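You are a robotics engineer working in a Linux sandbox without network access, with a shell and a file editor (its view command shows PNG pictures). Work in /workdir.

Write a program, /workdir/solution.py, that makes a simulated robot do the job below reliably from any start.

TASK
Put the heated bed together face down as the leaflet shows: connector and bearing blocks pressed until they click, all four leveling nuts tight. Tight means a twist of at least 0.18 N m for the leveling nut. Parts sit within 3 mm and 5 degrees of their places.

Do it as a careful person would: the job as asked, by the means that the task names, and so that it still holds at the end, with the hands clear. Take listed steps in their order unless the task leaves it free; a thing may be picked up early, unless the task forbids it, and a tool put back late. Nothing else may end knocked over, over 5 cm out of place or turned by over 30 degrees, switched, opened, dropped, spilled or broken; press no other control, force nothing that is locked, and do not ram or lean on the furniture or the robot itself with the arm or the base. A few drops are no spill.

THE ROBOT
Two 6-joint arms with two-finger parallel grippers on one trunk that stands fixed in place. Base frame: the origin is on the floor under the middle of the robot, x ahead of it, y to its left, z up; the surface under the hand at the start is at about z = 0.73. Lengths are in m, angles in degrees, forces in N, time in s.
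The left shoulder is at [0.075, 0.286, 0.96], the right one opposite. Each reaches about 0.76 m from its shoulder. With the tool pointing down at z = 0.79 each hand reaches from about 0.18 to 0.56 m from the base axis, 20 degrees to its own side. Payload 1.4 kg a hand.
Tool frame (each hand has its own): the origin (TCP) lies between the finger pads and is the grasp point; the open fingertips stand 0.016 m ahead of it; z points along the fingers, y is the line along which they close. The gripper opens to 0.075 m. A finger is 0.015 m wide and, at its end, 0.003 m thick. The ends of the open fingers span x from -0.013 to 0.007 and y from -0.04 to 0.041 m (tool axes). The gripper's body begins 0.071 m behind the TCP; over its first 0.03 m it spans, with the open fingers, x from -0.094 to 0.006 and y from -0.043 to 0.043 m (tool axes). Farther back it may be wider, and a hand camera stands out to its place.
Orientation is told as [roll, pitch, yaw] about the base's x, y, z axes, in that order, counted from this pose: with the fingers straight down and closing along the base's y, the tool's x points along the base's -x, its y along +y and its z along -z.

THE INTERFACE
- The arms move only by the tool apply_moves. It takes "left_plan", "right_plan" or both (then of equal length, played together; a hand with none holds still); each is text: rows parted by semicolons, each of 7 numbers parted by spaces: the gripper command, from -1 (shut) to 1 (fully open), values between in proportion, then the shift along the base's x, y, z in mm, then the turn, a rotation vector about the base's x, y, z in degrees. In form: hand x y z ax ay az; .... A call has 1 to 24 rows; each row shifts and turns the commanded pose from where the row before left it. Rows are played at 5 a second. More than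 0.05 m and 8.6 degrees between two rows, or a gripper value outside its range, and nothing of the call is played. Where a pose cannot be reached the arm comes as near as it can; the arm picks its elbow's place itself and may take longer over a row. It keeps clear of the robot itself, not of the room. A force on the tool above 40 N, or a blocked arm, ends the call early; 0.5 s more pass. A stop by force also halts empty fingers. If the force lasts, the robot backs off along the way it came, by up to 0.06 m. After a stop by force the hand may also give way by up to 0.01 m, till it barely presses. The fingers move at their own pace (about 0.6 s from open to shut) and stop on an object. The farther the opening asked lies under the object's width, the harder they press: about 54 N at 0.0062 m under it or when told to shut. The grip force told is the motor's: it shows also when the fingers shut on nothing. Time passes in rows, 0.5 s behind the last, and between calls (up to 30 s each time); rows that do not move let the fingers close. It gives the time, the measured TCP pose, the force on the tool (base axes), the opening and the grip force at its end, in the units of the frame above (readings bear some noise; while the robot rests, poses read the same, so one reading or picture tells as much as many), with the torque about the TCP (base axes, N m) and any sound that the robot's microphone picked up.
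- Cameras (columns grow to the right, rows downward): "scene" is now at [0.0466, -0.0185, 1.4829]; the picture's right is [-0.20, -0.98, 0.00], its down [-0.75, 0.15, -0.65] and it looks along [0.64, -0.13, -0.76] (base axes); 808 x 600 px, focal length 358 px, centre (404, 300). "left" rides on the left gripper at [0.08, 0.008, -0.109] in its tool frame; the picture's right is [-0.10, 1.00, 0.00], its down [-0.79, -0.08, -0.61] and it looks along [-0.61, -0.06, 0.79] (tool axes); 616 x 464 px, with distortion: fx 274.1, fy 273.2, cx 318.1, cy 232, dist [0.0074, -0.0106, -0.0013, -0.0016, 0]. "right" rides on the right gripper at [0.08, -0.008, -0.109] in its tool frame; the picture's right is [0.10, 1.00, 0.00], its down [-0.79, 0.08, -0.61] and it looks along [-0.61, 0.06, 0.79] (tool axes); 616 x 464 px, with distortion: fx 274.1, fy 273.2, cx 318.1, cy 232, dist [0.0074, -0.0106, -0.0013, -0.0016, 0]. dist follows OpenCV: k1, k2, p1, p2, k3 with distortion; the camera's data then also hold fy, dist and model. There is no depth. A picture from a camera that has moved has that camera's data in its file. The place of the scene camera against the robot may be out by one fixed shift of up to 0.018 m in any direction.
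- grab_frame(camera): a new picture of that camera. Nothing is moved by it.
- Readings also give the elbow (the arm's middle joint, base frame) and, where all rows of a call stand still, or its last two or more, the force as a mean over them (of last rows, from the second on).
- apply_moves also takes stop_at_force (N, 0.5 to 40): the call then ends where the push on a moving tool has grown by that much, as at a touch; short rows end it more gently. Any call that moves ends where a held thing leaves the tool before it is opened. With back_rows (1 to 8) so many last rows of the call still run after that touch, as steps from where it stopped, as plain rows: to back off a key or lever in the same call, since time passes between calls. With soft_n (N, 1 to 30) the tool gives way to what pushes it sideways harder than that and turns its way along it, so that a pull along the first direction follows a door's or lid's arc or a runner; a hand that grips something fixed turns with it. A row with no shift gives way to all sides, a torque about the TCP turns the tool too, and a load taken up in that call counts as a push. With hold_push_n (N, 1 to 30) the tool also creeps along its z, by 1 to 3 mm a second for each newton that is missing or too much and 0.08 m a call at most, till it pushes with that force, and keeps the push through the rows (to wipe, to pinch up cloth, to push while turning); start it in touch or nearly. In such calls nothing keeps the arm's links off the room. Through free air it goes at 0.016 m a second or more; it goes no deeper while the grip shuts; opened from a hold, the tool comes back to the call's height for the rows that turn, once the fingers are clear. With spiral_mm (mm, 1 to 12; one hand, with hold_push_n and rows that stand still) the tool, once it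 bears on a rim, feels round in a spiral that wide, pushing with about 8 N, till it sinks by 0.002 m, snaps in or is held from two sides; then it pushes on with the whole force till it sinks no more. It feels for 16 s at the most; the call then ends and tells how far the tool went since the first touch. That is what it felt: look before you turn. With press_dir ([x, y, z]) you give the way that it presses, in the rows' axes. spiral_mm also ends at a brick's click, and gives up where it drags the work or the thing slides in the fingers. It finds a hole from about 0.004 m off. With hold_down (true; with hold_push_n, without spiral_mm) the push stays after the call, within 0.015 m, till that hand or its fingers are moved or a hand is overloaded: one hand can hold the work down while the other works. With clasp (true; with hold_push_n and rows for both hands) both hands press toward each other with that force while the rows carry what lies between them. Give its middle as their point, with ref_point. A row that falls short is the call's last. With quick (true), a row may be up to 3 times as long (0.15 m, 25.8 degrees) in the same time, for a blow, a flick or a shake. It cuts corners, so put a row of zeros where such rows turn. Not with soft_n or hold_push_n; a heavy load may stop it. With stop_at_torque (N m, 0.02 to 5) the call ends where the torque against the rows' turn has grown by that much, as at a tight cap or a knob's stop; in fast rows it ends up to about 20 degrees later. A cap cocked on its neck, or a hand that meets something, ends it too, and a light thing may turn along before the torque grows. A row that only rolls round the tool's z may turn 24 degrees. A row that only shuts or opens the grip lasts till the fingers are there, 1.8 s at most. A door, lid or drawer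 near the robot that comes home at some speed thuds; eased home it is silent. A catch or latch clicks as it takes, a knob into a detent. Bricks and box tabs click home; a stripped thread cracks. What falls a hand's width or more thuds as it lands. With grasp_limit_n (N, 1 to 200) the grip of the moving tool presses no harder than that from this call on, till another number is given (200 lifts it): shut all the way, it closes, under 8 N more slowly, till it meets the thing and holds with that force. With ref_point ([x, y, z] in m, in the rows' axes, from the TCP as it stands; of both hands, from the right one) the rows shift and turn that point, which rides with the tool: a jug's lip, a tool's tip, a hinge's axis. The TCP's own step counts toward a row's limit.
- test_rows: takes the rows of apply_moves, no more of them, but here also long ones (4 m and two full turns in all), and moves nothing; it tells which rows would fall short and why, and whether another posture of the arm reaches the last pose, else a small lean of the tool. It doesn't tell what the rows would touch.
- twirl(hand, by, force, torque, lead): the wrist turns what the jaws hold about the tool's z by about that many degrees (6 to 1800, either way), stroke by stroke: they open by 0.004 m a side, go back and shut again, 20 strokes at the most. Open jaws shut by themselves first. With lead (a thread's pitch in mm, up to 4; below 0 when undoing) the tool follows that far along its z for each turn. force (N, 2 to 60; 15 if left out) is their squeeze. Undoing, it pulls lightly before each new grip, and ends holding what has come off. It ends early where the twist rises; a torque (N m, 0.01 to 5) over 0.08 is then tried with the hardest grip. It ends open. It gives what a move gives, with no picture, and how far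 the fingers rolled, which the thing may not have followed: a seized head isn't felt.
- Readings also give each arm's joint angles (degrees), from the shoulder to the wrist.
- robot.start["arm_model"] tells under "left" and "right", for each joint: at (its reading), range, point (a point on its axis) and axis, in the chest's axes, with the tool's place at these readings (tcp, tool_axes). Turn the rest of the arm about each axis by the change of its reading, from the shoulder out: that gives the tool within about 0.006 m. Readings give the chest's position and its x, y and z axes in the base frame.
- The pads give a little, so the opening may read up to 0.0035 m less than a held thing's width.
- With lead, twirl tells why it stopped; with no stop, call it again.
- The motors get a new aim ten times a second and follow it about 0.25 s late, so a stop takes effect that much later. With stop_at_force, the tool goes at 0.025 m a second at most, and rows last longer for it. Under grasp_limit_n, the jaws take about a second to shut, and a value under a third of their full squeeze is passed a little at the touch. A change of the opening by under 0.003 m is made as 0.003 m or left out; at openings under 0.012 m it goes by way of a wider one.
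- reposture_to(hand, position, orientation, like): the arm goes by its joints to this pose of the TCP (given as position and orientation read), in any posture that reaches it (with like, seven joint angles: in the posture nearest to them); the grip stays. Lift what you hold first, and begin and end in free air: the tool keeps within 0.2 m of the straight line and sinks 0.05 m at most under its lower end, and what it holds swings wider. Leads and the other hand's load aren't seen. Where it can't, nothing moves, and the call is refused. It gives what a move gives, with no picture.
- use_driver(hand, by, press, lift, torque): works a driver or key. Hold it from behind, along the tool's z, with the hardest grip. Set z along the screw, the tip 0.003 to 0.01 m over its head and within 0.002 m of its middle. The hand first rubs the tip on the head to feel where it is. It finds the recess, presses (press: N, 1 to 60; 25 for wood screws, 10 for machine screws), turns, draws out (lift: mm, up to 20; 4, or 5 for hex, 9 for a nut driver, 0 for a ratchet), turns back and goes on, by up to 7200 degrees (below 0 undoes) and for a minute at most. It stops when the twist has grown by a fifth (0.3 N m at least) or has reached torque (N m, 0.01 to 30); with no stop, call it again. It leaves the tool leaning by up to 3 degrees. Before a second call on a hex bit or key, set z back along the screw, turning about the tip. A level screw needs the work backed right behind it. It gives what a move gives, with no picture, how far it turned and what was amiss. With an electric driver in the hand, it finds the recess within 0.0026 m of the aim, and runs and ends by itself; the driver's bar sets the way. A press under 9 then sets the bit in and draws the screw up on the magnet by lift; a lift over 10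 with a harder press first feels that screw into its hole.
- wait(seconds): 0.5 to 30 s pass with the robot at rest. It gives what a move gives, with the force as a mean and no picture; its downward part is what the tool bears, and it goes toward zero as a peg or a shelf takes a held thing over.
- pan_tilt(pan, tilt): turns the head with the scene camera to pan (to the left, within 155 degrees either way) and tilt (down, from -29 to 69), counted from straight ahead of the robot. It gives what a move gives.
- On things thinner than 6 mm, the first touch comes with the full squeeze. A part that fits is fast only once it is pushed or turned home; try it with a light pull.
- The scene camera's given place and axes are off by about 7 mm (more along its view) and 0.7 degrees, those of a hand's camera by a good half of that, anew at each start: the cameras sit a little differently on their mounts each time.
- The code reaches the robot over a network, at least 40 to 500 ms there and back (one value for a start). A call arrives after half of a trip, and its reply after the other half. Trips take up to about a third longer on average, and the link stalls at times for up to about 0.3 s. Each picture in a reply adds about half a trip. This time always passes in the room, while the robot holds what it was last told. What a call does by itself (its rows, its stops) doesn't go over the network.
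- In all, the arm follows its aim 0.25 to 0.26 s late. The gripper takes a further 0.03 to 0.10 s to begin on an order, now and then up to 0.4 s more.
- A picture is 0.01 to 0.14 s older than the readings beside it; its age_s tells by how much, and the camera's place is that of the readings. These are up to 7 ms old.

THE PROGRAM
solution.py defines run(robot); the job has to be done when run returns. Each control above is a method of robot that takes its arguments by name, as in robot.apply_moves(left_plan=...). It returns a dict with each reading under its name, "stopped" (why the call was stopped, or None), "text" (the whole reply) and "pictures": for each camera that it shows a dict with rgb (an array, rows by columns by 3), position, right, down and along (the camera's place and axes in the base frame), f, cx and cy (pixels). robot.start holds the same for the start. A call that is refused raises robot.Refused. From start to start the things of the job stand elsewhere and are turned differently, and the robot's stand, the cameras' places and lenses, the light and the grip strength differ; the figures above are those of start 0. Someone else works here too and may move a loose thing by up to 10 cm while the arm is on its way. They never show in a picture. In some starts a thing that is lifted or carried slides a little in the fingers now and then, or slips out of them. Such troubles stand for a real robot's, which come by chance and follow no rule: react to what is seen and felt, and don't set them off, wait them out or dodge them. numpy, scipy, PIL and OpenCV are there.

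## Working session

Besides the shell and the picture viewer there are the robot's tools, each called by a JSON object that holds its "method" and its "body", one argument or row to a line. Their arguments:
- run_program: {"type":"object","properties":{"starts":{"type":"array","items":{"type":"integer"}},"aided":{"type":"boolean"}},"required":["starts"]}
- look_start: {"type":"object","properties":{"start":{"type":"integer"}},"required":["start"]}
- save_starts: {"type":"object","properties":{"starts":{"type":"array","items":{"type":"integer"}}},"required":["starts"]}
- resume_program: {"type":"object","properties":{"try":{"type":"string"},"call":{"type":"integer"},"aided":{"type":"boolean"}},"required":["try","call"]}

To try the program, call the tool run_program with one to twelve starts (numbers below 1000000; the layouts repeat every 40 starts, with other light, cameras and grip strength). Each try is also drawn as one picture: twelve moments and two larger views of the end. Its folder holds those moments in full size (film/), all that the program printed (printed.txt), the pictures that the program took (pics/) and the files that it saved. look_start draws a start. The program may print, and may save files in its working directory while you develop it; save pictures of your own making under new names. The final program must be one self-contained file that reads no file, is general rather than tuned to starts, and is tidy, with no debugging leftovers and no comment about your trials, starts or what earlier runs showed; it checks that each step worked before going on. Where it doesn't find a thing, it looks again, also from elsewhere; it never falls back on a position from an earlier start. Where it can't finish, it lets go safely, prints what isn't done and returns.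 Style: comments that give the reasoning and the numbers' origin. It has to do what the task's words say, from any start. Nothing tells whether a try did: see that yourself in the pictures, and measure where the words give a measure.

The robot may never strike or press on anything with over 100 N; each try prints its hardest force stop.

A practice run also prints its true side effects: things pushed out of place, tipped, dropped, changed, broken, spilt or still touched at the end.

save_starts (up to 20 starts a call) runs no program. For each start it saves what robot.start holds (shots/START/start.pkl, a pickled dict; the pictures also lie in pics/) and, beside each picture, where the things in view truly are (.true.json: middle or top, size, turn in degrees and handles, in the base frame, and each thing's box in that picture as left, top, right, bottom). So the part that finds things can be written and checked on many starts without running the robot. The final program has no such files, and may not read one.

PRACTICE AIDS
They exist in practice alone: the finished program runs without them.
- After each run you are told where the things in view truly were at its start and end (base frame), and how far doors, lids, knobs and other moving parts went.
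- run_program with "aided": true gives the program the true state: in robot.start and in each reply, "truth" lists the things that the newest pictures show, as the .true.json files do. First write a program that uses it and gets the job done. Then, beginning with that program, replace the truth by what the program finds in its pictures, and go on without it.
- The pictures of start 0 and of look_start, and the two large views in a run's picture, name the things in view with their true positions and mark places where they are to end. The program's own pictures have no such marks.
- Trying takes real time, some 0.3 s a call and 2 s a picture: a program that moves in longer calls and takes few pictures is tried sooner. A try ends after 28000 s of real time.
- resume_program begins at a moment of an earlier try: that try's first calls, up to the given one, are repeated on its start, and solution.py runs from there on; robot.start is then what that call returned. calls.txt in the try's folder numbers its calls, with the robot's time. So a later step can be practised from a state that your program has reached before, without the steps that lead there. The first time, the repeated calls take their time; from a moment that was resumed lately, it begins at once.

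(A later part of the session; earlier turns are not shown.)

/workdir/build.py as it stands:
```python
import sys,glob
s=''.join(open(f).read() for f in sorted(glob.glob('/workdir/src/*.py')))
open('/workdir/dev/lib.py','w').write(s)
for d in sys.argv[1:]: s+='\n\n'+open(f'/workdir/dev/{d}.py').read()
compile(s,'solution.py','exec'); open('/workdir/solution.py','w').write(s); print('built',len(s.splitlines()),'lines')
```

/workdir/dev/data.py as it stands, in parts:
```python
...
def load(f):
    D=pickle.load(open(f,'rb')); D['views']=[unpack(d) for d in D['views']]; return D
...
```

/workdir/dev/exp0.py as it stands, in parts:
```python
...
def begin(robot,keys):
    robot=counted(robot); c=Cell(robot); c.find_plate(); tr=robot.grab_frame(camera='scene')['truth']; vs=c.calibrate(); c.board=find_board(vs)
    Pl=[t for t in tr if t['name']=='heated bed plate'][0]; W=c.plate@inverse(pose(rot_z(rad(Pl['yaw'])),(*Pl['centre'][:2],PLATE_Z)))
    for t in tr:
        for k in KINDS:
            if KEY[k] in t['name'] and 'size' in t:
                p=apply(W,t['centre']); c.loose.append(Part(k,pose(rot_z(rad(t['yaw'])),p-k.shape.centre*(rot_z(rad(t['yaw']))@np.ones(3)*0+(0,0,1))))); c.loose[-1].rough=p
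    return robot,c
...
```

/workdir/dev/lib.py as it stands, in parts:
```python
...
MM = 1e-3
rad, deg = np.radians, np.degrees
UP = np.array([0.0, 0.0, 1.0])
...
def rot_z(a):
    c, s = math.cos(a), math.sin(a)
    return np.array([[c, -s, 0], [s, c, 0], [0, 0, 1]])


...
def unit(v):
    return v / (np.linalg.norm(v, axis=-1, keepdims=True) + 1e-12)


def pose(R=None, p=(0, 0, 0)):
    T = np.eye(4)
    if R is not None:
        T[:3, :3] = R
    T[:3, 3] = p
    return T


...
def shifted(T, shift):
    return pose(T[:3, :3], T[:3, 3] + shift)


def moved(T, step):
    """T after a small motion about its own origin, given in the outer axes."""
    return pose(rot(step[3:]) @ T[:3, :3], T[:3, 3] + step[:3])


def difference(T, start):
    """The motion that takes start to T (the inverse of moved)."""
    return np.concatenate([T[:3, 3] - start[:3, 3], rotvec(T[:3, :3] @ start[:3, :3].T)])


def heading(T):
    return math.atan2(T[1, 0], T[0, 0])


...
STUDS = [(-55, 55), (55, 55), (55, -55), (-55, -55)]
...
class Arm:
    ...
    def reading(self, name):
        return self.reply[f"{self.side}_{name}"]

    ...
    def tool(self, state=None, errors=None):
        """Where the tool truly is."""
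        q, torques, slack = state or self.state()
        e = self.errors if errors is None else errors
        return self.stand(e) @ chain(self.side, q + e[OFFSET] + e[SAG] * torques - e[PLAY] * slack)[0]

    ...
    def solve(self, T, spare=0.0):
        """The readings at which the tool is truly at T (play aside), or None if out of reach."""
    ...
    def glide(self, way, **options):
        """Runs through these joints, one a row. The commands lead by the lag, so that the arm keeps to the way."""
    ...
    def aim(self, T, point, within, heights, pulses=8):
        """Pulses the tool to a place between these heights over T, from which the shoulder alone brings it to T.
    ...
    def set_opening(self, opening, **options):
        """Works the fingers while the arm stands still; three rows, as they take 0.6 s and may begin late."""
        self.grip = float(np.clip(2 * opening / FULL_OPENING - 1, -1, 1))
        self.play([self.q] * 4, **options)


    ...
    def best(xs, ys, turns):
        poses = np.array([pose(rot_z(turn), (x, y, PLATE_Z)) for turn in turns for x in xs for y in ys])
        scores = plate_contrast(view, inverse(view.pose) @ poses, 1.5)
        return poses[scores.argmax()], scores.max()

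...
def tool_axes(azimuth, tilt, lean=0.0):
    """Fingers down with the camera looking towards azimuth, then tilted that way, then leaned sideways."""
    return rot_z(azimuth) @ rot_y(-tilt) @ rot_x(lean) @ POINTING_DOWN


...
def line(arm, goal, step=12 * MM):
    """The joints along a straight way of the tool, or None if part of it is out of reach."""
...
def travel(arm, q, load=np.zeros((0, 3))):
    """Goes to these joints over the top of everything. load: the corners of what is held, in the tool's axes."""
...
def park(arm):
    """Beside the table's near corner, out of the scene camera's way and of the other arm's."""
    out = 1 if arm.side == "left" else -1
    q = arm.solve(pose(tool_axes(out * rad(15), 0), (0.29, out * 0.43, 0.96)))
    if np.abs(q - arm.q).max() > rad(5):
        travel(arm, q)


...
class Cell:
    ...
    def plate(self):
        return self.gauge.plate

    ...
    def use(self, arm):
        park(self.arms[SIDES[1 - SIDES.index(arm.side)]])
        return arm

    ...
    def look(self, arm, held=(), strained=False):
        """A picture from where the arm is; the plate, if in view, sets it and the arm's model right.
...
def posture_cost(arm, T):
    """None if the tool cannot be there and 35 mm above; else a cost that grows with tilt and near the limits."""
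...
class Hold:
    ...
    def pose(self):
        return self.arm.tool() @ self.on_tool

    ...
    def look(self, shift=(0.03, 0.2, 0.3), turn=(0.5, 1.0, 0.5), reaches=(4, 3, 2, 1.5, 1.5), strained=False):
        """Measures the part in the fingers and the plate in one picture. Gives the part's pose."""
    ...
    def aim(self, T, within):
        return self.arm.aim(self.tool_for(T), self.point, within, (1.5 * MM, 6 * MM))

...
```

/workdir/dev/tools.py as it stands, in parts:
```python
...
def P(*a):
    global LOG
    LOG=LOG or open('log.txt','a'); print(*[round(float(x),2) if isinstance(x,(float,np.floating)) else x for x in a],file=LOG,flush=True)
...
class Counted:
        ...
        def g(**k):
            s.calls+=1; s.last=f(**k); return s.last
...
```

```bash
cd /workdir; cat src/75_*.py; cat dev/tools.py dev/exp0.py dev/expG.py dev/expI.py
```

```text
# ---------------------------------------------------------------------------
# Taking and putting.
# ---------------------------------------------------------------------------

class Hold:
    """A part in a hand. seen: its pose in the hand camera's axes, which no error of the arm's model touches."""

    def __init__(self, cell, part, arm, grip, view):
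        self.cell, self.part, self.arm, self.grip, self.kind = cell, part, arm, grip, part.kind
        self.seen = inverse(view.pose) @ part.pose
        self.on_tool = inverse(arm.tool()) @ part.pose

    @property
    def pose(self):
        return self.arm.tool() @ self.on_tool

    @property
    def point(self):
        return self.on_tool[:3, 3]

    def look(self, shift=(0.03, 0.2, 0.3), turn=(0.5, 1.0, 0.5), reaches=(4, 3, 2, 1.5, 1.5), strained=False):
        """Measures the part in the fingers and the plate in one picture. Gives the part's pose."""
        view = self.view = self.cell.look(self.arm, [(self.kind.shape, self.pose)], strained)
        doubt = spread(shift, turn, view.tool[:3, :3], self.pose[:3, :3] @ (self.kind.shape.centre - self.grip.point))
        T, self.score = refine([Sight(view, self.kind)], view.pose @ self.seen, doubt, None, reaches)
        self.seen, self.part.pose = inverse(view.pose) @ T, T
        if not strained:
            self.on_tool = inverse(self.arm.tool()) @ T
        shot(view, self.kind, T, f'{self.score:.2f} {view.on_plate}')
        return T

    def rests_at(self, z):
        """The part was last seen bearing on something of known height. That tells its distance from the camera,
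        which a picture alone tells only to some 2 mm."""
        T, ray = self.part.pose, unit(self.part.centre - self.view.eye)
        slide = ray * np.clip((z - T[2, 3]) / ray[2], -5 * MM, 5 * MM)
        self.part.pose = shifted(T, slide)
        self.seen = inverse(self.view.pose) @ self.part.pose
        self.on_tool = shifted(self.on_tool, self.view.tool[:3, :3].T @ slide)
        P('   depth fix', slide @ ray * 1e3, slide * 1e3)

    def tool_for(self, T):
        return T @ inverse(self.on_tool)

    def corners(self):
        return apply(self.on_tool, self.kind.shape.corners)

    def move(self, T, step=6 * MM):
        way = line(self.arm, self.tool_for(T), step)
        if way is None:
            raise Trouble(f"the {self.kind.name} cannot be brought to its place")
        return self.arm.glide(way)

    def aim(self, T, within):
        return self.arm.aim(self.tool_for(T), self.point, within, (1.5 * MM, 6 * MM))

    def landing(self, T):
        """By how much the part will miss T when the shoulder lowers it."""
        J, gap = self.arm.levers(self.point), difference(T, self.pose)
        return J[:, 1] * gap[2] / J[2, 1] - gap

    def let_go(self):
        self.arm.set_opening(self.grip.width + 2 * RELEASE_GAP)
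        self.arm.glide(line(self.arm, shifted(self.arm.tool(), 30 * MM * UP), 8 * MM))


def take(cell, part, arm, grip, start):
    part.pose = start
    cell.use(arm).set_opening(grip.width + 2 * PICK_GAP, grasp_limit_n=10)
    travel(arm, arm.solve(shifted(start @ grip.tool, 30 * MM * UP)))
    for last in (False, True):
        view = cell.look(arm)
        T, score = refine([Sight(view, part.kind)], part.pose, spread((2.5, 2.5, 0.03), (0.3, 0.3, 3)), None, (6, 4, 3, 2, 1.5))
        P('take', part.kind.name, score, mmdeg(difference(T, part.pose)), view.on_plate); shot(view, part.kind, T, 'take')
        part.pose = T
        seen = inverse(view.pose) @ T
        if not last:
            arm.glide(line(arm, part.pose @ grip.tool, 8 * MM))
        arm.aim(part.pose @ grip.tool, np.zeros(3), (1.2 * MM, rad(2.5), rad(2.5)), (-1 * MM, 1.2 * MM), 5)
    arm.set_opening(0)
    arm.set_opening(0, grasp_limit_n=35)
    view.pose = arm.camera()
    hold = Hold(cell, part, arm, grip, view)
    was = hold.on_tool
    hold.look((0.1, 2.5, 0.5), (2, 1, 3), (8, 6, 4, 3, 2, 1.5))
    P(' shut', arm.opening * 1e3, arm.reading('grip_force'), hold.score, mmdeg(difference(hold.on_tool, was)))
    hold.move(shifted(hold.pose, 25 * MM * UP))
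    return hold


# Where to try next when a part has not gone on, in steps along and across the camera's line of sight.
# A single picture tells least along it.
SEARCH = [(0, 0), (0, 0), (1, 0), (-1, 0), (0.5, 0.8), (0.5, -0.8), (-0.5, 0.8), (-0.5, -0.8), (2, 0), (-2, 0), (0, 0)]


def start_on(hold, seat, entry, pitch, within, deep, twist=0.0, press=10 * MM):
    """Gets the part, which hangs over its seat on the plate, started on its peg or in its socket. entry: the
    height over the seat where they meet. pitch: the step of the search. deep: how far in it has to be."""
    cell, arm = hold.cell, hold.arm
    for attempt, (along, across) in enumerate(SEARCH):
        def target():
            sight = unit((hold.pose[:3, 3] - arm.camera()[:3, 3]) * (1, 1, 0))
            return shifted(cell.plate @ seat, pitch * (along * sight + across * np.cross(UP, sight)) + entry * UP)

        for _ in range(3):
            hold.look()
            miss = hold.landing(target())
            if norm(miss[:2]) < 1.3 * within[0] and norm(miss[3:5]) < 1.3 * within[1] and abs(miss[5]) < 1.3 * within[2]:
                break
            hold.aim(target(), within)
        P(' try', along, across, 'land', sighted(hold, hold.landing(shifted(cell.plate @ seat, entry * UP))))
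        command = arm.lower(hold.pose[2, 3] - target()[2, 3] + press, hold.point)
        for size in rad([1.2, 2.5]):
            if hold.pose[2, 3] > target()[2, 3] - deep - 2 * MM:
                arm.wobble(command, size, twist + size / 2)
        at = difference(hold.look(strained=True), cell.plate @ seat)
        P('  read', sighted(hold, difference(hold.pose, cell.plate @ seat))[:3], 'seen', sighted(hold, at), arm.reading('force'), hold.view.on_plate)
        if at[2] < entry - deep and norm(at[:2]) < 5 * MM:
            return True
        if attempt == 0:
            hold.rests_at(target()[2, 3])
        hold.move(shifted(hold.pose, (target()[2, 3] + 5 * MM - hold.pose[2, 3]) * UP), 4 * MM)
        cell.gauge.loosen(0.4 * MM, rad(0.2))
    return False


def slide_down(hold, seat, height):
    hold.move(shifted(hold.pose, ((hold.cell.plate @ seat)[2, 3] + height - hold.pose[2, 3]) * UP), 4 * MM)
    hold.cell.gauge.loosen(0.5 * MM, rad(0.3))
    at = difference(hold.look(strained=True), hold.cell.plate @ seat)
    P('  slid', sighted(hold, at), hold.arm.reading('force'))
    return at[2]


def press_home(arm, point):
    """Presses down harder and harder until there is a click. True if there was one."""
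    q, arm.heard = arm.q, ""
    for force in range(8, 37, 7):
        if not arm.push([force - 3, force, force], point, q) or "click" in arm.heard:
            break
        P('  press', force, arm.reading('force'), deg(arm.q - q))
    P('  pressed', force, arm.reading('force'), deg(arm.q - q))
    if not arm.adrift:
        arm.push([0.6 * force, 0.3 * force, 0], point, q)
    return "click" in arm.heard
# ---- development helpers (not part of the final program)
import pickle,time,os,sys
np.set_printoptions(precision=2,suppress=True,linewidth=200)
KEY={RELIEF:'relief',CONNECTOR:'connector',SHORT_SPACER:'short',TALL_SPACER:'tall',CARRIAGE:'carriage',BLOCK:'block',NUT:'nut'}
LOG=None
def P(*a):
    global LOG
    LOG=LOG or open('log.txt','a'); print(*[round(float(x),2) if isinstance(x,(float,np.floating)) else x for x in a],file=LOG,flush=True)
def mmdeg(d): return np.r_[d[:3]*1e3,deg(d[3:])]
def pack(v,tag):
    d=dict(v.__dict__); d['rgb']=cv2.imencode('.png',v.rgb.astype(np.uint8))[1]; d['free']=cv2.imencode('.png',v.free)[1]; d['tag']=tag; d.pop('colours',None)
    d['arm']=getattr(getattr(v,'arm',None),'side',None); return d
def crop(v,p,size=.08,out=130):
    w=int(size/v.pixel_size(p)); c=v.project(p)
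    return cv2.resize(cv2.getRectSubPix(v.rgb,(w,w),tuple(c)),(out,out),interpolation=cv2.INTER_CUBIC).clip(0,255)[...,::-1].astype(np.uint8).copy(),c,out/w
NSHOT=[0]
def shot(v,kind,T,name,size=None,out=260):
    im,c,s=crop(v,apply(T,kind.shape.centre),size or max(.06,kind.shape.radius*2.6),out)
    for u in (Sight(v,kind).edges(T)[1]-c)*s+(out-1)/2: cv2.circle(im,tuple((u*16).round().astype(int)),8,(0,255,255),-1,cv2.LINE_AA,4)
    NSHOT[0]+=1; pickle.dump((NSHOT[0],getattr(v,'call',None),name,kind.name,T,v.pose,getattr(v,'tool',None),getattr(v,'opening',None),getattr(getattr(v,'arm',None),'side',None)),open('looks.pkl','ab')); cv2.putText(im,f'{NSHOT[0]} {name}',(2,12),0,.45,(255,255,255)); os.makedirs('s',exist_ok=True); cv2.imwrite(f's/{NSHOT[0]:03d}.jpg',im)
def talk():
    note=Arm.note
    def n2(s,r,way=()):
        note(s,r,way); t=[l for l in r['text'].split('\n') if not l.startswith(('left','right','time','chest','head','stops so'))]
        if t or r['stopped']: P('TEXT',r['time'],t)
    Arm.note=n2
class Counted:
    def __init__(s,robot): s._r=robot; s.calls=0; s.start=robot.start; s.Refused=robot.Refused; s.last=None
    def __getattr__(s,n):
        f=getattr(s._r,n)
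        def g(**k):
            s.calls+=1; s.last=f(**k); return s.last
        return g
class Pk(pickle.Pickler):
    def persistent_id(s,o):
        if isinstance(o,Counted): return 'robot'
        if isinstance(o,Kind): return o.name
        if isinstance(o,Shape):
            for k in KINDS:
                if k.shape is o: return 'shape '+k.name
        if isinstance(o,type) and globals().get(o.__name__) is o: return 'class '+o.__name__
    def reducer_override(s,o):
        if globals().get(type(o).__name__) is type(o) and not isinstance(o,type):
            import copyreg; return copyreg._reconstructor,(type(o),object,None),o.__dict__
        return NotImplemented
def save(robot,obj,name):
    with open(f'{name}.pkl','wb') as f: Pk(f).dump((robot.calls,robot.start0,obj))
    P('SAVED',name,'call',robot.calls)
def restore(robot,path):
    class U(pickle.Unpickler):
        def persistent_load(s,i):
            if i=='robot': return robot
            if i.startswith('class '): return globals()[i[6:]]
            return {**{k.name:k for k in KINDS},**{'shape '+k.name:k.shape for k in KINDS}}[i]
    n,st,obj=U(open(path,'rb')).load()
    if robot is not None: robot.calls=n; robot.start=robot.start0=st
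    return obj
def sighted(h,d):
    s=unit((h.pose[:3,3]-h.arm.camera()[:3,3])*(1,1,0)); A=np.array([s,np.cross(UP,s),UP]); return mmdeg(np.r_[A@d[:3],A@d[3:]])
def counted(robot):
    snap=Cell.snap
    def s2(c,arm):
        v=snap(c,arm); v.call=c.robot.calls; return v
    Cell.snap=s2
    r=Counted(robot); r.start0=robot.start; talk(); return r
def at(x,y,z): return pose(p=np.array([x,y,z])*MM)
def begin(robot,keys):
    robot=counted(robot); c=Cell(robot); c.find_plate(); tr=robot.grab_frame(camera='scene')['truth']; vs=c.calibrate(); c.board=find_board(vs)
    Pl=[t for t in tr if t['name']=='heated bed plate'][0]; W=c.plate@inverse(pose(rot_z(rad(Pl['yaw'])),(*Pl['centre'][:2],PLATE_Z)))
    for t in tr:
        for k in KINDS:
            if KEY[k] in t['name'] and 'size' in t:
                p=apply(W,t['centre']); c.loose.append(Part(k,pose(rot_z(rad(t['yaw'])),p-k.shape.centre*(rot_z(rad(t['yaw']))@np.ones(3)*0+(0,0,1))))); c.loose[-1].rough=p
    return robot,c
def locate(c,part):
    p=getattr(part,'rough',None); p=part.centre if p is None else p; part.rough=None
    arm=c.arms['left' if p[1]>0 else 'right']; E=[]
    for i in range(2): E.append(c.look_at(arm,p,E))
    part.pose,s=fit_part(part.kind,E,c.board,p); P('located',part.kind.name,s); shot(E[0],part.kind,part.pose,'fit')
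def fetch(c,part,seat):
    while True:
        locate(c,part); t=time.process_time()
        k,final=Planner(c,part).first_carry(twins(part.kind,c.plate@seat)); arm,grip,start,goal=k.arm,k.grip,k.start,k.goal
        P('=====',part.kind.name,final,time.process_time()-t,'s cost',k.cost,arm.side,'tilt',deg(angle_between((goal@grip.tool)[:3,2],-UP)),grip.tool[:3,3]*1e3,deg(arm.solve(goal@grip.tool)))
        seat2=inverse(c.plate)@goal; h=take(c,part,arm,grip,start)
        if final: return h,seat2
        travel(arm,arm.solve(h.tool_for(shifted(goal,25*MM*UP))),h.corners()); h.look(); h.move(shifted(goal,-1*MM*UP)); h.look(); P('set',mmdeg(difference(goal,h.pose)))
        arm.set_opening(grip.width+2*PICK_GAP); arm.glide(line(arm,shifted(arm.tool(),35*MM*UP)))

def pulselog():
    pul=Arm.pulse; F=open('pulses.txt','w')
    def p2(s,step):
        q=s.q; f=s.floor[(step>0).astype(int),np.arange(6)]; r=pul(s,step); print(s.side,*deg(np.r_[step,s.q-q,f,q]).round(3),file=F,flush=True); return r
    Arm.pulse=p2
def truth_of(c,robot,arm):
    tr=robot.grab_frame(camera=arm.side)['truth']; Pl=[t for t in tr if t['name']=='heated bed plate'][0]; W=inverse(pose(rot_z(rad(Pl['yaw'])),(*Pl['centre'][:2],PLATE_Z)))
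    return ' '.join(f"{t['name'][-6:]}{(apply(W,t['centre'])*1e3).round().astype(int).tolist()}{t['tilt']}" for t in tr if 'size' in t and 0<norm(np.array(t['centre'])-Pl['centre'])<.11 and 'board' not in t['name'])
def mount(c,robot,kind,seat,entry,pitch,within,deep,press=False,twist=0,keep=False):
    part=min((p for p in c.loose if p.kind is kind),key=lambda p:norm(p.centre-apply(c.plate,seat[:3,3])))
    h,seat=fetch(c,part,seat); arm=h.arm
    travel(arm,arm.solve(h.tool_for(shifted(c.plate@seat,(entry+5)*MM*UP))),h.corners())
    if keep: return h,seat
    ok=start_on(h,seat,entry*MM,pitch*MM,within,deep*MM,rad(twist),(deep+7)*MM)
    if ok and kind is RELIEF:
        slide_down(h,seat,10*MM); ok=start_on(h,seat,7*MM,0,(3*MM,rad(3),rad(1.2)),2.5*MM,rad(3),7*MM)
    if ok and press: P(' click',press_home(arm,h.point)); P(sighted(h,difference(h.look(strained=True),c.plate@seat)))
    elif ok: slide_down(h,seat,-4*MM)
    if not ok: raise Trouble('no '+kind.name)
    h.let_go(); c.loose.remove(part); c.mounted.append((kind.shape,seat)); c.gauge.loosen(1*MM,rad(.5)); c.look(arm)
    P(' done',arm.reply['time'],truth_of(c,robot,arm))
def run(robot):
    pulselog(); robot,c=begin(robot,None); save(robot,c,'cal'); tol=(.6*MM,rad(2),rad(30))
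    try:
        mount(c,robot,RELIEF,at(-55,55,0),30.5,1.6,(.6*MM,rad(2),rad(1.5)),5)
        save(robot,c,'relief')
        mount(c,robot,SHORT_SPACER,at(-55,55,5),25.5,1.6,tol,5)
        for s in STUDS[1:]: mount(c,robot,TALL_SPACER,at(*s,0),30.5,1.6,tol,5)
        save(robot,c,'spacers')
        mount(c,robot,CARRIAGE,at(0,0,18),12.5,1.2,(.6*MM,rad(1),rad(.5)),4)
        save(robot,c,'carriage')
        for x in (-22,22): mount(c,robot,BLOCK,at(x,0,22),6,1,(.5*MM,rad(1.5),rad(1.5)),1.5,True,1)
        save(robot,c,'blocks')
    except Trouble as e: print(e)
def tr(c,robot,arm):
    T=robot.grab_frame(camera=arm.side)['truth']; p=arm.tool()[:3,3]
    return [(t['centre'],t['yaw']) for t in T if 'size' in t and ('plate' in t['name'] or ('nut' in t['name'] and norm(t['centre']-p)<.04))]
def about(centre,angle): return pose(p=centre)@pose(rot_z(angle))@pose(p=-centre)
def nut_pose(c,seat,z,az,tilt):
    R=tool_axes(az,tilt); return pose(R,(c.plate@seat)[:3,3]+(z+7.7*MM)*UP-12.5*MM*R[:,2])
def run(robot):
    robot=counted(robot); c=restore(robot,'/workdir/runs/019_start30/blocks.pkl')
    part=min((p for p in c.loose if p.kind is NUT),key=lambda p:norm(p.centre-(.517,-.168,.748)))
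    h,seat=fetch(c,part,at(55,55,22)); arm=h.arm
    travel(arm,arm.solve(h.tool_for(shifted(c.plate@seat,14*MM*UP))),h.corners())
    P(start_on(h,seat,8.5*MM,1.6*MM,(.6*MM,rad(1.5),rad(30)),2.5*MM,0,10*MM)); z=5*MM
    def turn(angle,drop,**o):
        T=arm.tool(); C=(c.plate@seat)[:3,3]; n=int(abs(angle)/rad(6.7))+1
        way=[arm.solve(shifted(about(C,angle*t)@T,-drop*min(1,4*t)*UP),-RESERVE) for t in eased(n)]
        ok=arm.glide(way,**o); cq=joints_for(arm.side,arm.command)
        P(' turned',ok,deg(difference(arm.tool(),T)[5]),'lag',deg(cq-arm.q)[5],arm.reading('force'),arm.reading('wrist_torque'),'off',(apply(arm.tool(),apply(inverse(T),C))-C)*1e3)
        return ok
    turn(-rad(40),3*MM)
    b=bearing(arm,(c.plate@seat)[:3,3]); tilt=rad(18); obs=c.assembly()
    P('room',[(a,round(1e3*clearance(nut_pose(c,seat,0,b+rad(a),tilt),.05,c.board,obs)),arm.solve(nut_pose(c,seat,0,b+rad(a),tilt)) is not None) for a in range(-105,106,15)])
    arm.set_opening(.05,grasp_limit_n=12); arm.glide(line(arm,shifted(arm.tool(),30*MM*UP)))
    hi,lo=b+rad(85),b-rad(85)
    travel(arm,arm.solve(shifted(nut_pose(c,seat,z,hi,tilt),30*MM*UP))); c.look(arm); arm.glide(line(arm,nut_pose(c,seat,z,hi,tilt),6*MM))
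    for i in range(20):
        c.gauge.loosen(1.5*MM,rad(1.5)); v=c.look(arm,[(NUT.shape,shifted(c.plate@seat,z*UP))])
        T,sc=refine([Sight(v,NUT)],shifted(c.plate@seat,z*UP),spread((.3,.3,1),.5),None,(6,4,3,2,1.5)); shot(v,NUT,T,f'{sc:.2f} {v.on_plate}')
        d=difference(T,c.plate@seat); z=max(d[2],0)
        P(i,arm.reply['time'],'nut',d[:3]*1e3,'gap',arm.gap(nut_pose(c,seat,z,hi,tilt),np.zeros(3))[:3]*1e3,tr(c,robot,arm))
        if i>9: save(robot,(c,h,seat,z),f'n{i}')
        arm.set_opening(0)
        ok=turn(lo-hi,1.5*MM,stop_at_torque=.12)
        az=heading(arm.tool()@pose(POINTING_DOWN)); az=b+(az-b+np.pi)%(2*np.pi)-np.pi
        if not ok: P('STOP',tr(c,robot,arm))
        arm.set_opening(.05)
        if not ok and z<1.5*MM: break
        n=int((hi-az)/rad(6.7))+1
        arm.glide([arm.solve(nut_pose(c,seat,z,az+(hi-az)*t,tilt),-RESERVE) for t in eased(n)])
    hi=b+rad(40); n=int(abs(hi-az)/rad(6.7))+2
    arm.glide([arm.solve(nut_pose(c,seat,z,az+(hi-az)*t,tilt),-RESERVE) for t in eased(n)]); arm.anchor(joints_for(arm.side,arm.command))
    c.gauge.loosen(3*MM,rad(4)); c.look(arm); arm.aim(nut_pose(c,seat,z,hi,tilt),np.zeros(3),(1.2*MM,rad(3),rad(10)),(-1*MM,1*MM),4)
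    P('before',tr(c,robot,arm)); save(robot,(c,h,seat,z),'seated')
    arm.set_opening(0,grasp_limit_n=35)
    T=arm.tool(); C=(c.plate@seat)[:3,3]; J=arm.levers(apply(inverse(T),C)); q0=arm.q
    for k in range(1,26):
        q=arm.solve(about(C,-rad(2*k))@T,-RESERVE); cmd=q-8*J[2]/STIFFNESS+LAG*np.r_[0,1,0,0,0,0]
        arm.play([cmd,cmd]); P(2*k,'turned',deg(difference(arm.tool(),T)[5]),'lag',deg(cmd-arm.q),arm.reading('force'),arm.reading('wrist_torque'),tr(c,robot,arm))
```

View /workdir/start0/pics/000_scene.png

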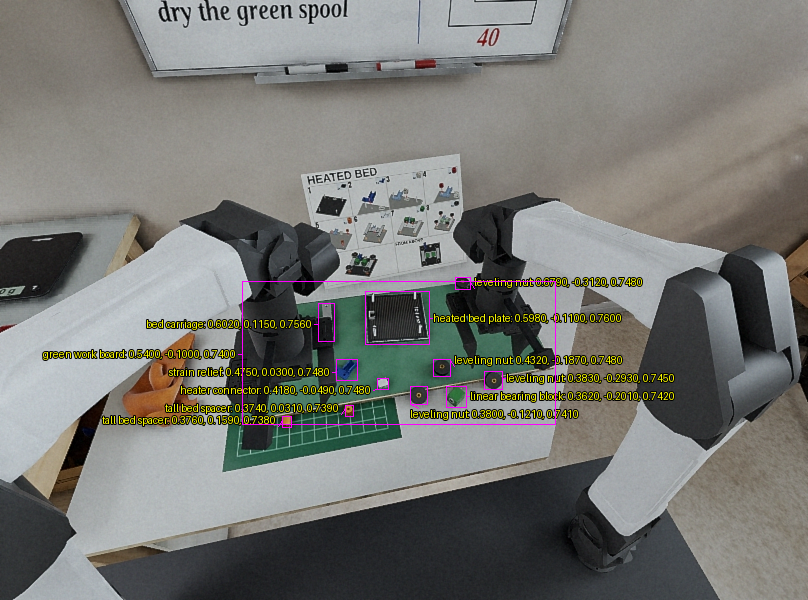

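```bash
cd /workdir; cat tmp/t14.py; cat tmp/t15.py; cat dev/data.py; ls shots/0 shots/0/pics; ls runs | tail -30; cat shots/0/pics/000_scene.true.json | head -c 2500
```

```text
import json,numpy as np,cv2
ims=[]
col={'relief':(255,80,0),'tall':(0,140,255),'short':(0,0,255),'connector':(255,255,255),'block':(0,220,0),'nut':(30,30,30),'carriage':(160,160,160),'plate':(0,0,0),'board':(90,140,60)}
for s in range(40):
    T={}
    for c in('scene','left','right'):
        for t in json.load(open(f'shots/{s}/pics/000_{c}.true.json'))['things']: T[t['name'],tuple(t['centre'])]=t
    im=np.full((190,260,3),200,np.uint8); P=lambda x,y:(int(130-y*260),int(190-(x-.08)*260))
    for k in('board','plate','carriage','relief','tall','short','connector','block','nut'):
        for t in T.values():
            if k in t['name'] and 'size' in t and 'white' not in t['name']:
                a=np.radians(t['yaw']); R=np.array([[np.cos(a),-np.sin(a)],[np.sin(a),np.cos(a)]]); h=np.array(t['size'][:2])/2
                cv2.fillConvexPoly(im,np.array([P(*(t['centre'][:2]+R@(h*u))) for u in((1,1),(1,-1),(-1,-1),(-1,1))]),col[k])
                if k=='plate': p=t; cv2.circle(im,P(*(t['centre'][:2]+R@(0,.06))),2,(255,255,255),-1)
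                if k=='board': b=t
    for y in(.3,-.3): cv2.circle(im,P(.06,y),int(.48*260),(0,0,200),1); cv2.circle(im,P(.06,y),int(.64*260),(200,0,0),1)
    cv2.putText(im,str(s),(2,14),0,.5,(0,0,0)); im[:,0]=0; im[0]=0; ims.append(im)
cv2.imwrite('tmp/a.png',np.vstack([np.hstack(ims[i:i+7]) for i in range(0,35,7)]+[np.hstack(ims[35:]+[ims[0]*0]*2)]))
import sys; sys.path.insert(0,'.')
exec(open('solution.py').read())
c=restore(None,'runs/013_start39/found.pkl'); c.loose=c.loose[1:-1]; of=lambda k:[p for p in c.loose if p.kind is k]
for part,seat in [(of(RELIEF)[0],at(-55,55,0)),(of(SHORT_SPACER)[0],at(-55,55,5)),(of(TALL_SPACER)[0],at(55,55,0)),(of(CARRIAGE)[0],at(0,0,18)),(of(BLOCK)[0],at(22,0,22)),(of(NUT)[0],at(55,55,22))]:
    t=time.time(); k,f=Planner(c,part).first_carry(twins(part.kind,c.plate@seat)); print(part.kind.name,f,time.time()-t)
    print('  ',round(k.cost,2),k.arm.side,k.goal[:3,3],deg(angle_between((k.goal@k.grip.tool)[:3,2],-UP)).round(),k.grip.tool[:3,3]*1e3,deg(k.arm.solve(k.start@k.grip.tool)).round(),deg(k.arm.solve(k.goal@k.grip.tool)).round())
import pickle,glob
from lib import *
import lib
def unpack(d):
    v=View.__new__(View); v.__dict__.update(d); v.rgb=cv2.imdecode(d['rgb'],1).astype(np.float32); v.free=cv2.imdecode(d['free'],0); return v
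def load(f):
    D=pickle.load(open(f,'rb')); D['views']=[unpack(d) for d in D['views']]; return D
def crop(v,p,size=.08,out=130):
    w=int(size/v.pixel_size(p)); c=v.project(p)
    return cv2.resize(cv2.getRectSubPix(v.rgb,(w,w),tuple(c)),(out,out),interpolation=cv2.INTER_CUBIC).clip(0,255)[...,::-1].astype(np.uint8).copy(),c,out/w
def sheet(ims,cols,f='/workdir/tmp/a.png'):
    ims=list(ims)
    while len(ims)%cols: ims.append(ims[0]*0)
    cv2.imwrite(f,np.vstack([np.hstack(ims[i:i+cols]) for i in range(0,len(ims),cols)]))
shots/0:
pics
start.pkl

shots/0/pics:
000_left.json
000_left.png
000_left.true.json
000_right.json
000_right.png
000_right.true.json
000_scene.json
000_scene.png
000_scene.true.json
009_start15
009_start16
009_start19
009_start24
009_start27
009_start9
010_start24
010_start28
011_start28
012_start28
013_start28
013_start39
014_start39
015_start39
016_start28
016_start39
016_start8
017_start28
017_start39
017_start8
018_start28
018_start39
018_start8
019_start28
019_start30
019_start39
019_start8
020_start30
021_start30
022_start30
{"time_s": 0.0, "things": [{"name": "heated bed plate", "centre": [0.598, -0.11, 0.76], "size": [0.15, 0.15, 0.037], "yaw": -6.0, "tilt": 0, "foot_top_z": [0.742, 0.779], "box": [365, 291, 429, 344]}, {"name": "strain relief", "centre": [0.475, 0.03, 0.748], "size": [0.041, 0.046, 0.013], "yaw": -134.0, "tilt": 0, "foot_top_z": [0.742, 0.755], "box": [336, 359, 357, 380]}, {"name": "tall bed spacer", "centre": [0.476, 0.212, 0.751], "size": [0.016, 0.016, 0.018], "yaw": 104.0, "tilt": 0, "foot_top_z": [0.742, 0.76]}, {"name": "tall bed spacer", "centre": [0.374, 0.031, 0.739], "size": [0.016, 0.016, 0.018], "yaw": -106.0, "tilt": 0, "foot_top_z": [0.73, 0.748], "box": [345, 405, 353, 416]}, {"name": "short bed spacer", "centre":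 [0.485, 0.264, 0.736], "size": [0.016, 0.016, 0.013], "yaw": -133.0, "tilt": 0, "foot_top_z": [0.73, 0.743]}, {"name": "tall bed spacer", "centre": [0.376, 0.159, 0.738], "size": [0.016, 0.016, 0.018], "yaw": 90.0, "tilt": 90, "foot_top_z": [0.727, 0.749], "box": [282, 416, 291, 427]}, {"name": "bed carriage", "centre": [0.602, 0.115, 0.756], "size": [0.132, 0.132, 0.01], "yaw": -90.0, "tilt": 0, "foot_top_z": [0.751, 0.761], "box": [318, 303, 334, 341]}, {"name": "heater connector", "centre": [0.418, -0.049, 0.748], "size": [0.018, 0.012, 0.02], "yaw": 10.0, "tilt": 90, "foot_top_z": [0.742, 0.754], "box": [377, 378, 388, 389]}, {"name": "linear bearing block", "centre": [0.362, -0.201, 0.742], "size": [0.026, 0.032, 0.025], "yaw": 34.0, "tilt": 0, "foot_top_z": [0.73, 0.755], "box": [446, 386, 466, 407]}, {"name": "linear bearing block", "centre": [0.62, -0.407, 0.754], "size": [0.026, 0.032, 0.025], "yaw": -81.0, "tilt": 0, "foot_top_z": [0.742, 0.767]}, {"name": "leveling nut", "centre": [0.432, -0.187, 0.748], "size": [0.038, 0.038, 0.013], "yaw": -42.0, "tilt": 0, "foot_top_z": [0.742, 0.755], "box": [433, 359, 450, 376]}, {"name": "leveling nut", "centre": [0.383, -0.293, 0.745], "size": [0.038, 0.038, 0.013], "yaw": 167.0, "tilt": 40, "foot_top_z": [0.726, 0.764], "box": [484, 371, 502, 389]}, {"name": "leveling nut", "centre": [0.38, -0.121, 0.741], "size": [0.038, 0.038, 0.013], "yaw": 99.0, "tilt": 25, "foot_top_z": [0.726, 0.757], "box": [410, 386, 427, 404]}, {"name": "leveling nut", "centre": [0.679, -0.312, 0.748], "size": [0.038, 0.038, 0.013], "yaw": 178.0, "tilt": 0, "foot_top_z": [0.742, 0.755], "box": [455, 277, 470, 289]}, {"name": "green work board", "centre": [0.54, -0.1, 0.74], "size": [0.7, 0.3, 0.021], "ya
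```

```bash
cd /workdir; python3 tmp/t14.py; python3 - <<'E'
import json,numpy as np
for s in range(40):
    T={}
    for c in('scene','left','right'):
        for t in json.load(open(f'shots/{s}/pics/000_{c}.true.json'))['things']: T[t['name'],tuple(t['centre'])]=t
    L=list(T.values()); g=lambda k:[t for t in L if k in t['name'] and 'size' in t]
    p=g('bed plate')[0]; b=g('work board')[0]; c=g('carriage')
    r=lambda t:min(np.hypot(t['centre'][0]-.06,abs(t['centre'][1])-.3),9)
    far=max((r(t),t['name'][-6:]) for k in('relief','spacer','connector','block','leveling') for t in g(k))
    print(s,'B',b['centre'][:2],b['yaw'],'P',p['centre'][:2],p['yaw'],'r %.2f'%r(p),'C',c and (c[0]['centre'][:2],c[0]['yaw'],round(r(c[0]),2)),'far %.2f %s'%far,'tilt',[(t['name'][-5:],t['tilt']) for k in('relief','spacer','block','leveling') for t in g(k) if t['tilt']>3])
E
```

```text
0 B [0.54, -0.1] -90.0 P [0.598, -0.11] -6.0 r 0.57 C ([0.602, 0.115], -90.0, np.float64(0.57)) far 0.62 ng nut tilt [('pacer', 90), ('g nut', 40), ('g nut', 25)]
1 B [0.444, -0.111] -90.0 P [0.505, -0.138] 95.0 r 0.47 C ([0.507, 0.103], -90.0, np.float64(0.49)) far 0.45 ng nut tilt []
2 B [0.54, -0.05] -90.0 P [0.512, -0.072] 109.0 r 0.51 C ([0.602, 0.165], -90.0, np.float64(0.56)) far 0.64 ng nut tilt [('elief', 21)]
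3 B [0.54, 0.05] -90.0 P [0.549, 0.061] -108.0 r 0.54 C ([0.602, 0.265], -90.0, np.float64(0.54)) far 0.57  block tilt [('elief', 22), ('pacer', 90), ('pacer', 90)]
4 B [0.44, 0.05] -90.0 P [0.455, 0.05] -90.0 r 0.47 C ([0.502, 0.265], -90.0, np.float64(0.44)) far 0.48 spacer tilt [('elief', 17), ('pacer', 90)]
5 B [0.44, -0.1] -90.0 P [0.492, -0.124] -92.0 r 0.47 C ([0.502, 0.115], -90.0, np.float64(0.48)) far 0.50 ng nut tilt [('block', 24), ('g nut', 19)]
6 B [0.54, 0.05] -90.0 P [0.586, 0.058] 81.0 r 0.58 C ([0.602, 0.265], -90.0, np.float64(0.54)) far 0.54  block tilt [('pacer', 90), ('g nut', 25)]
7 B [0.49, 0.0] -90.0 P [0.53, -0.004] 2.0 r 0.56 C ([0.552, 0.215], -90.0, np.float64(0.5)) far 0.50 nector tilt []
8 B [0.44, 0.05] -90.0 P [0.455, 0.05] -90.0 r 0.47 C ([0.502, 0.265], -90.0, np.float64(0.44)) far 0.55  block tilt []
9 B [0.589, -0.106] -91.0 P [0.659, -0.107] -100.0 r 0.63 C ([0.656, 0.108], -91.0, np.float64(0.63)) far 0.58  block tilt [('pacer', 90)]
10 B [0.44, 0.0] -90.0 P [0.5, -0.039] 176.0 r 0.51 C ([0.502, 0.215], -90.0, np.float64(0.45)) far 0.50 spacer tilt []
11 B [0.542, 0.001] -90.0 P [0.578, -0.022] -160.0 r 0.59 C ([0.603, 0.216], -90.0, np.float64(0.55)) far 0.61 ng nut tilt [('block', 90)]
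12 B [0.54, 0.0] -90.0 P [0.534, 0.01] -23.0 r 0.56 C ([0.602, 0.215], -90.0, np.float64(0.55)) far 0.65  block tilt []
13 B [0.49, -0.1] -90.0 P [0.505, -0.1] -90.0 r 0.49 C ([0.552, 0.115], -90.0, np.float64(0.53)) far 0.56 ng nut tilt [('block', 27)]
14 B [0.49, 0.05] -90.0 P [0.571, 0.018] 180.0 r 0.58 C ([0.552, 0.265], -90.0, np.float64(0.49)) far 0.57 ng nut tilt [('g nut', 43)]Traceback (most recent call last):
  File "<stdin>", line 7, in <module>
IndexError: list index out of range
```

View /workdir/tmp/a.png

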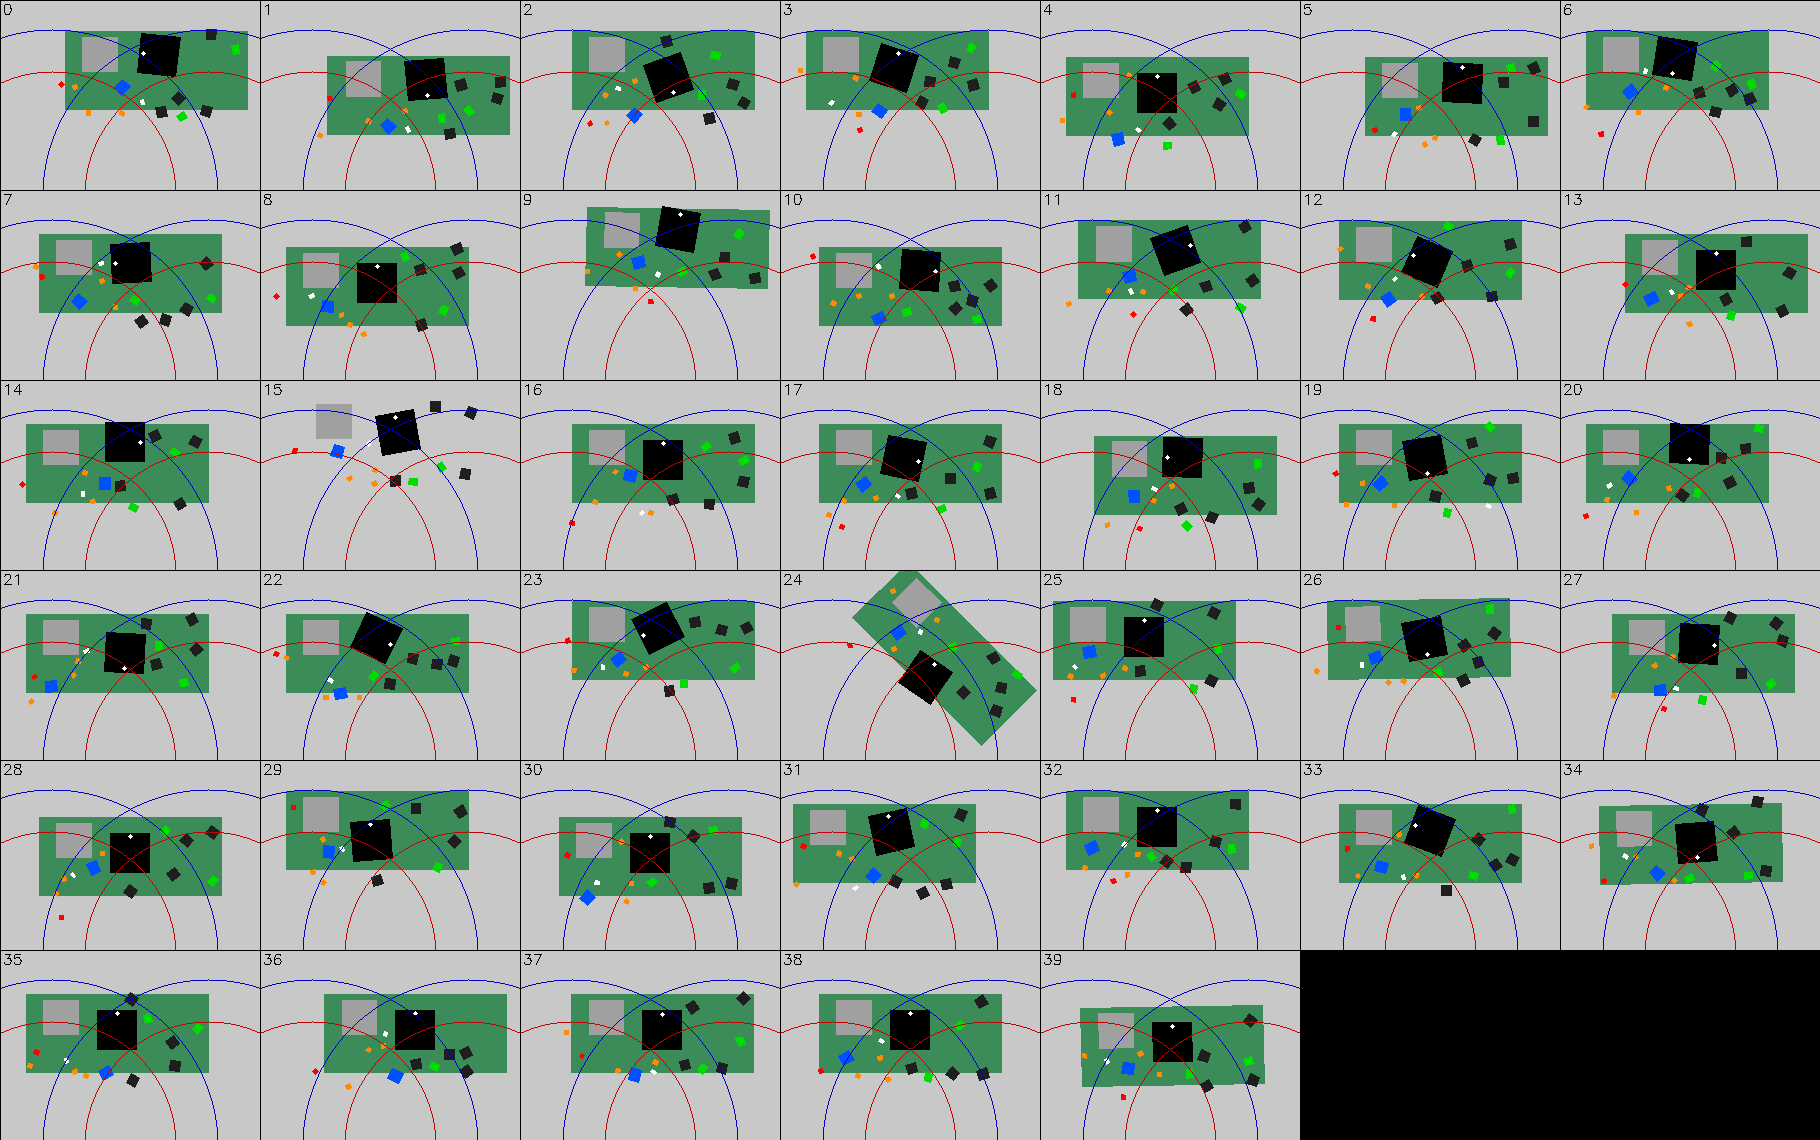

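```bash
cd /workdir; cat > dev/expJ.py <<'E'
def run(robot):
    robot,c=begin(robot,None); P('plate',c.plate[:3,3],deg(heading(c.plate)))
    P0=c.plate; goal=pose(rot_z(rad(35))@P0[:3,:3],P0[:3,3]+(-.065,0,0)); best=None
    for arm in c.arms.values():
        for s in STUDS:
            for az in range(0,360,15):
                for tilt in (0,8,15,22,30):
                    R=tool_axes(rad(az),rad(tilt)); g=pose(R,np.array([*s,19])*MM-6*MM*R[:,2])
                    cs=[posture_cost(arm,X@g) for X in (P0,goal)]
                    if None in cs: continue
                    k=sum(cs)+2*abs(unit(np.array([*s,0.]))@R[:,0])
                    if not best or k<best[0]: best=k,arm,g,s,az,tilt
    k,arm,g,*r=best; P(k,arm.side,r)
    c.use(arm).set_opening(.035,grasp_limit_n=10); travel(arm,arm.solve(shifted(P0@g,40*MM*UP))); c.look(arm); arm.glide(line(arm,c.plate@g,8*MM))
    arm.aim(c.plate@g,np.zeros(3),(1.2*MM,rad(2.5),rad(2.5)),(-2*MM,2*MM),5); arm.set_opening(0); arm.set_opening(0,grasp_limit_n=200)
    def rep(n):
        tr=robot.grab_frame(camera='scene')['truth']; t=[t for t in tr if t['name']=='heated bed plate'][0]
        P(n,t['centre'],t['yaw'],t['tilt'],'tool',arm.tool()[:3,3]*1e3,deg(heading(arm.tool())),arm.opening*1e3,arm.reading('force'),arm.reading('wrist_torque'),arm.reading('grip_force'))
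    rep('shut'); lift=LIFT if 'LIFT' in globals() else (6 if P0[1,3]<-.08 else 0)
    arm.glide(line(arm,shifted(arm.tool(),lift*MM*UP),3*MM)); rep('lifted')
    for t in (.33,.66,1):
        arm.glide(line(arm,shifted(moved(P0,difference(goal,P0)*t)@g,lift*MM*UP),5*MM)); rep(t)
    arm.glide(line(arm,goal@g,3*MM)); rep('down'); arm.set_opening(.035); arm.glide(line(arm,shifted(arm.tool(),40*MM*UP))); rep('end'); park(arm)
E
python3 build.py tools exp0 expJ; cat dev/expA.py | head -40
```

```text
built 1733 lines
import pickle,time,os
def run(robot):
    np.set_printoptions(precision=2,suppress=True,linewidth=200)
    c=Cell(robot); F=open('log.txt','w'); P=lambda *a:print(*a,file=F,flush=True)
    note=Arm.note
    def n2(s,r,way=()):
        note(s,r,way); t=[l for l in r['text'].split('\n') if not l.startswith(('left','right','time','chest','head'))]
        if t or r['stopped']: P('TEXT',t,r['stopped'],deg(s.q),deg(joints_for(s.side,s.command)),[k for k in r if not k.startswith(('left','right'))])
    Arm.note=n2
    c.find_plate(); c.calibrate(); a=c.arms['right']
    if os.getcwd().endswith('24'):
        for p in ([.407,-.412,.754],[.358,-.351,.748],[.27,-.332,.748]):
            E=[]
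            for k in range(2): E.append(c.look_at(a,np.array(p),E)); P(deg(a.q-joints_for(a.side,a.command)))
        return
    T=pose(tool_axes(rad(30),rad(12)),c.plate[:3,3]+(-.0,-.03,.085)); q0=a.solve(T); travel(a,q0)
    def sweep(tag):
        E=[]
        for s in (1,-1,1,-1):
            a.play([q0+s*rad(4)*t*np.array([1,-1,1,-1,1,1]) for t in (.3,.6,1,1,1,.6,.3,0,0,0)]); E.append(a.q-q0)
        P(tag,'centre',deg(np.mean(E,0)),'lag',deg(E[0]-E[1])/2)
    sweep('start')
    Tn=chain('right',q0)[0]; Re=Tn[:3,:3]@POINTING_DOWN
    from scipy.spatial.transform import Rotation
    for k in range(2):
        robot.apply_moves(right_plan='1 15 -10 20 3 0 0')
        r=robot.reposture_to(hand='right',position=list(Tn[:3,3]),orientation=list(Rotation.from_matrix(Re).as_euler('xyz',degrees=True))); a.note(r); a.command=Tn; P('repost',deg(a.q-q0),r['time']); sweep('after')
    r=robot.reposture_to(hand='right',position=list(Tn[:3,3]),orientation=list(Rotation.from_matrix(Re).as_euler('xyz',degrees=True))); a.note(r); a.command=Tn; P('repost same',deg(a.q-q0),r['time']); sweep('after')
    rng=np.random.default_rng(0); L=[]; pul=Arm.pulse
    def p2(s,step):
        q=s.q; f=s.floor.copy(); r=pul(s,step); L.append((step,s.q-q,f,s.slack,s.q)); return r
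    Arm.pulse=p2; V=[]
    for k in range(16):
        G=moved(T,np.r_[rng.normal(size=3)*(.002,.002,.003),rng.normal(size=3)*rad(.5)]*(1 if k%2==0 else .3))
        if k%4==0: a.glide(line(a,shifted(G,UP*.03))); a.glide(line(a,G))
        e0=difference(G,a.tool()); n=len(L); ok=a.settle(G,.3*MM); e=difference(G,a.tool())
        v=c.snap(a); c0=v.pose.copy(); g=c.gauge.update(a,v); d=apply(v.pose,[0,0,.13])-apply(c0,[0,0,.13])
        P(k,ok,len(L)-n,'from',e0[:3]*1e3,'to',e[:3]*1e3,deg(e[3:]),'cam',g,d*1e3,a.slack)
    P(deg(a.floor)); P(a.reply['time']); pickle.dump(L,open('pulses.pkl','wb'))
```

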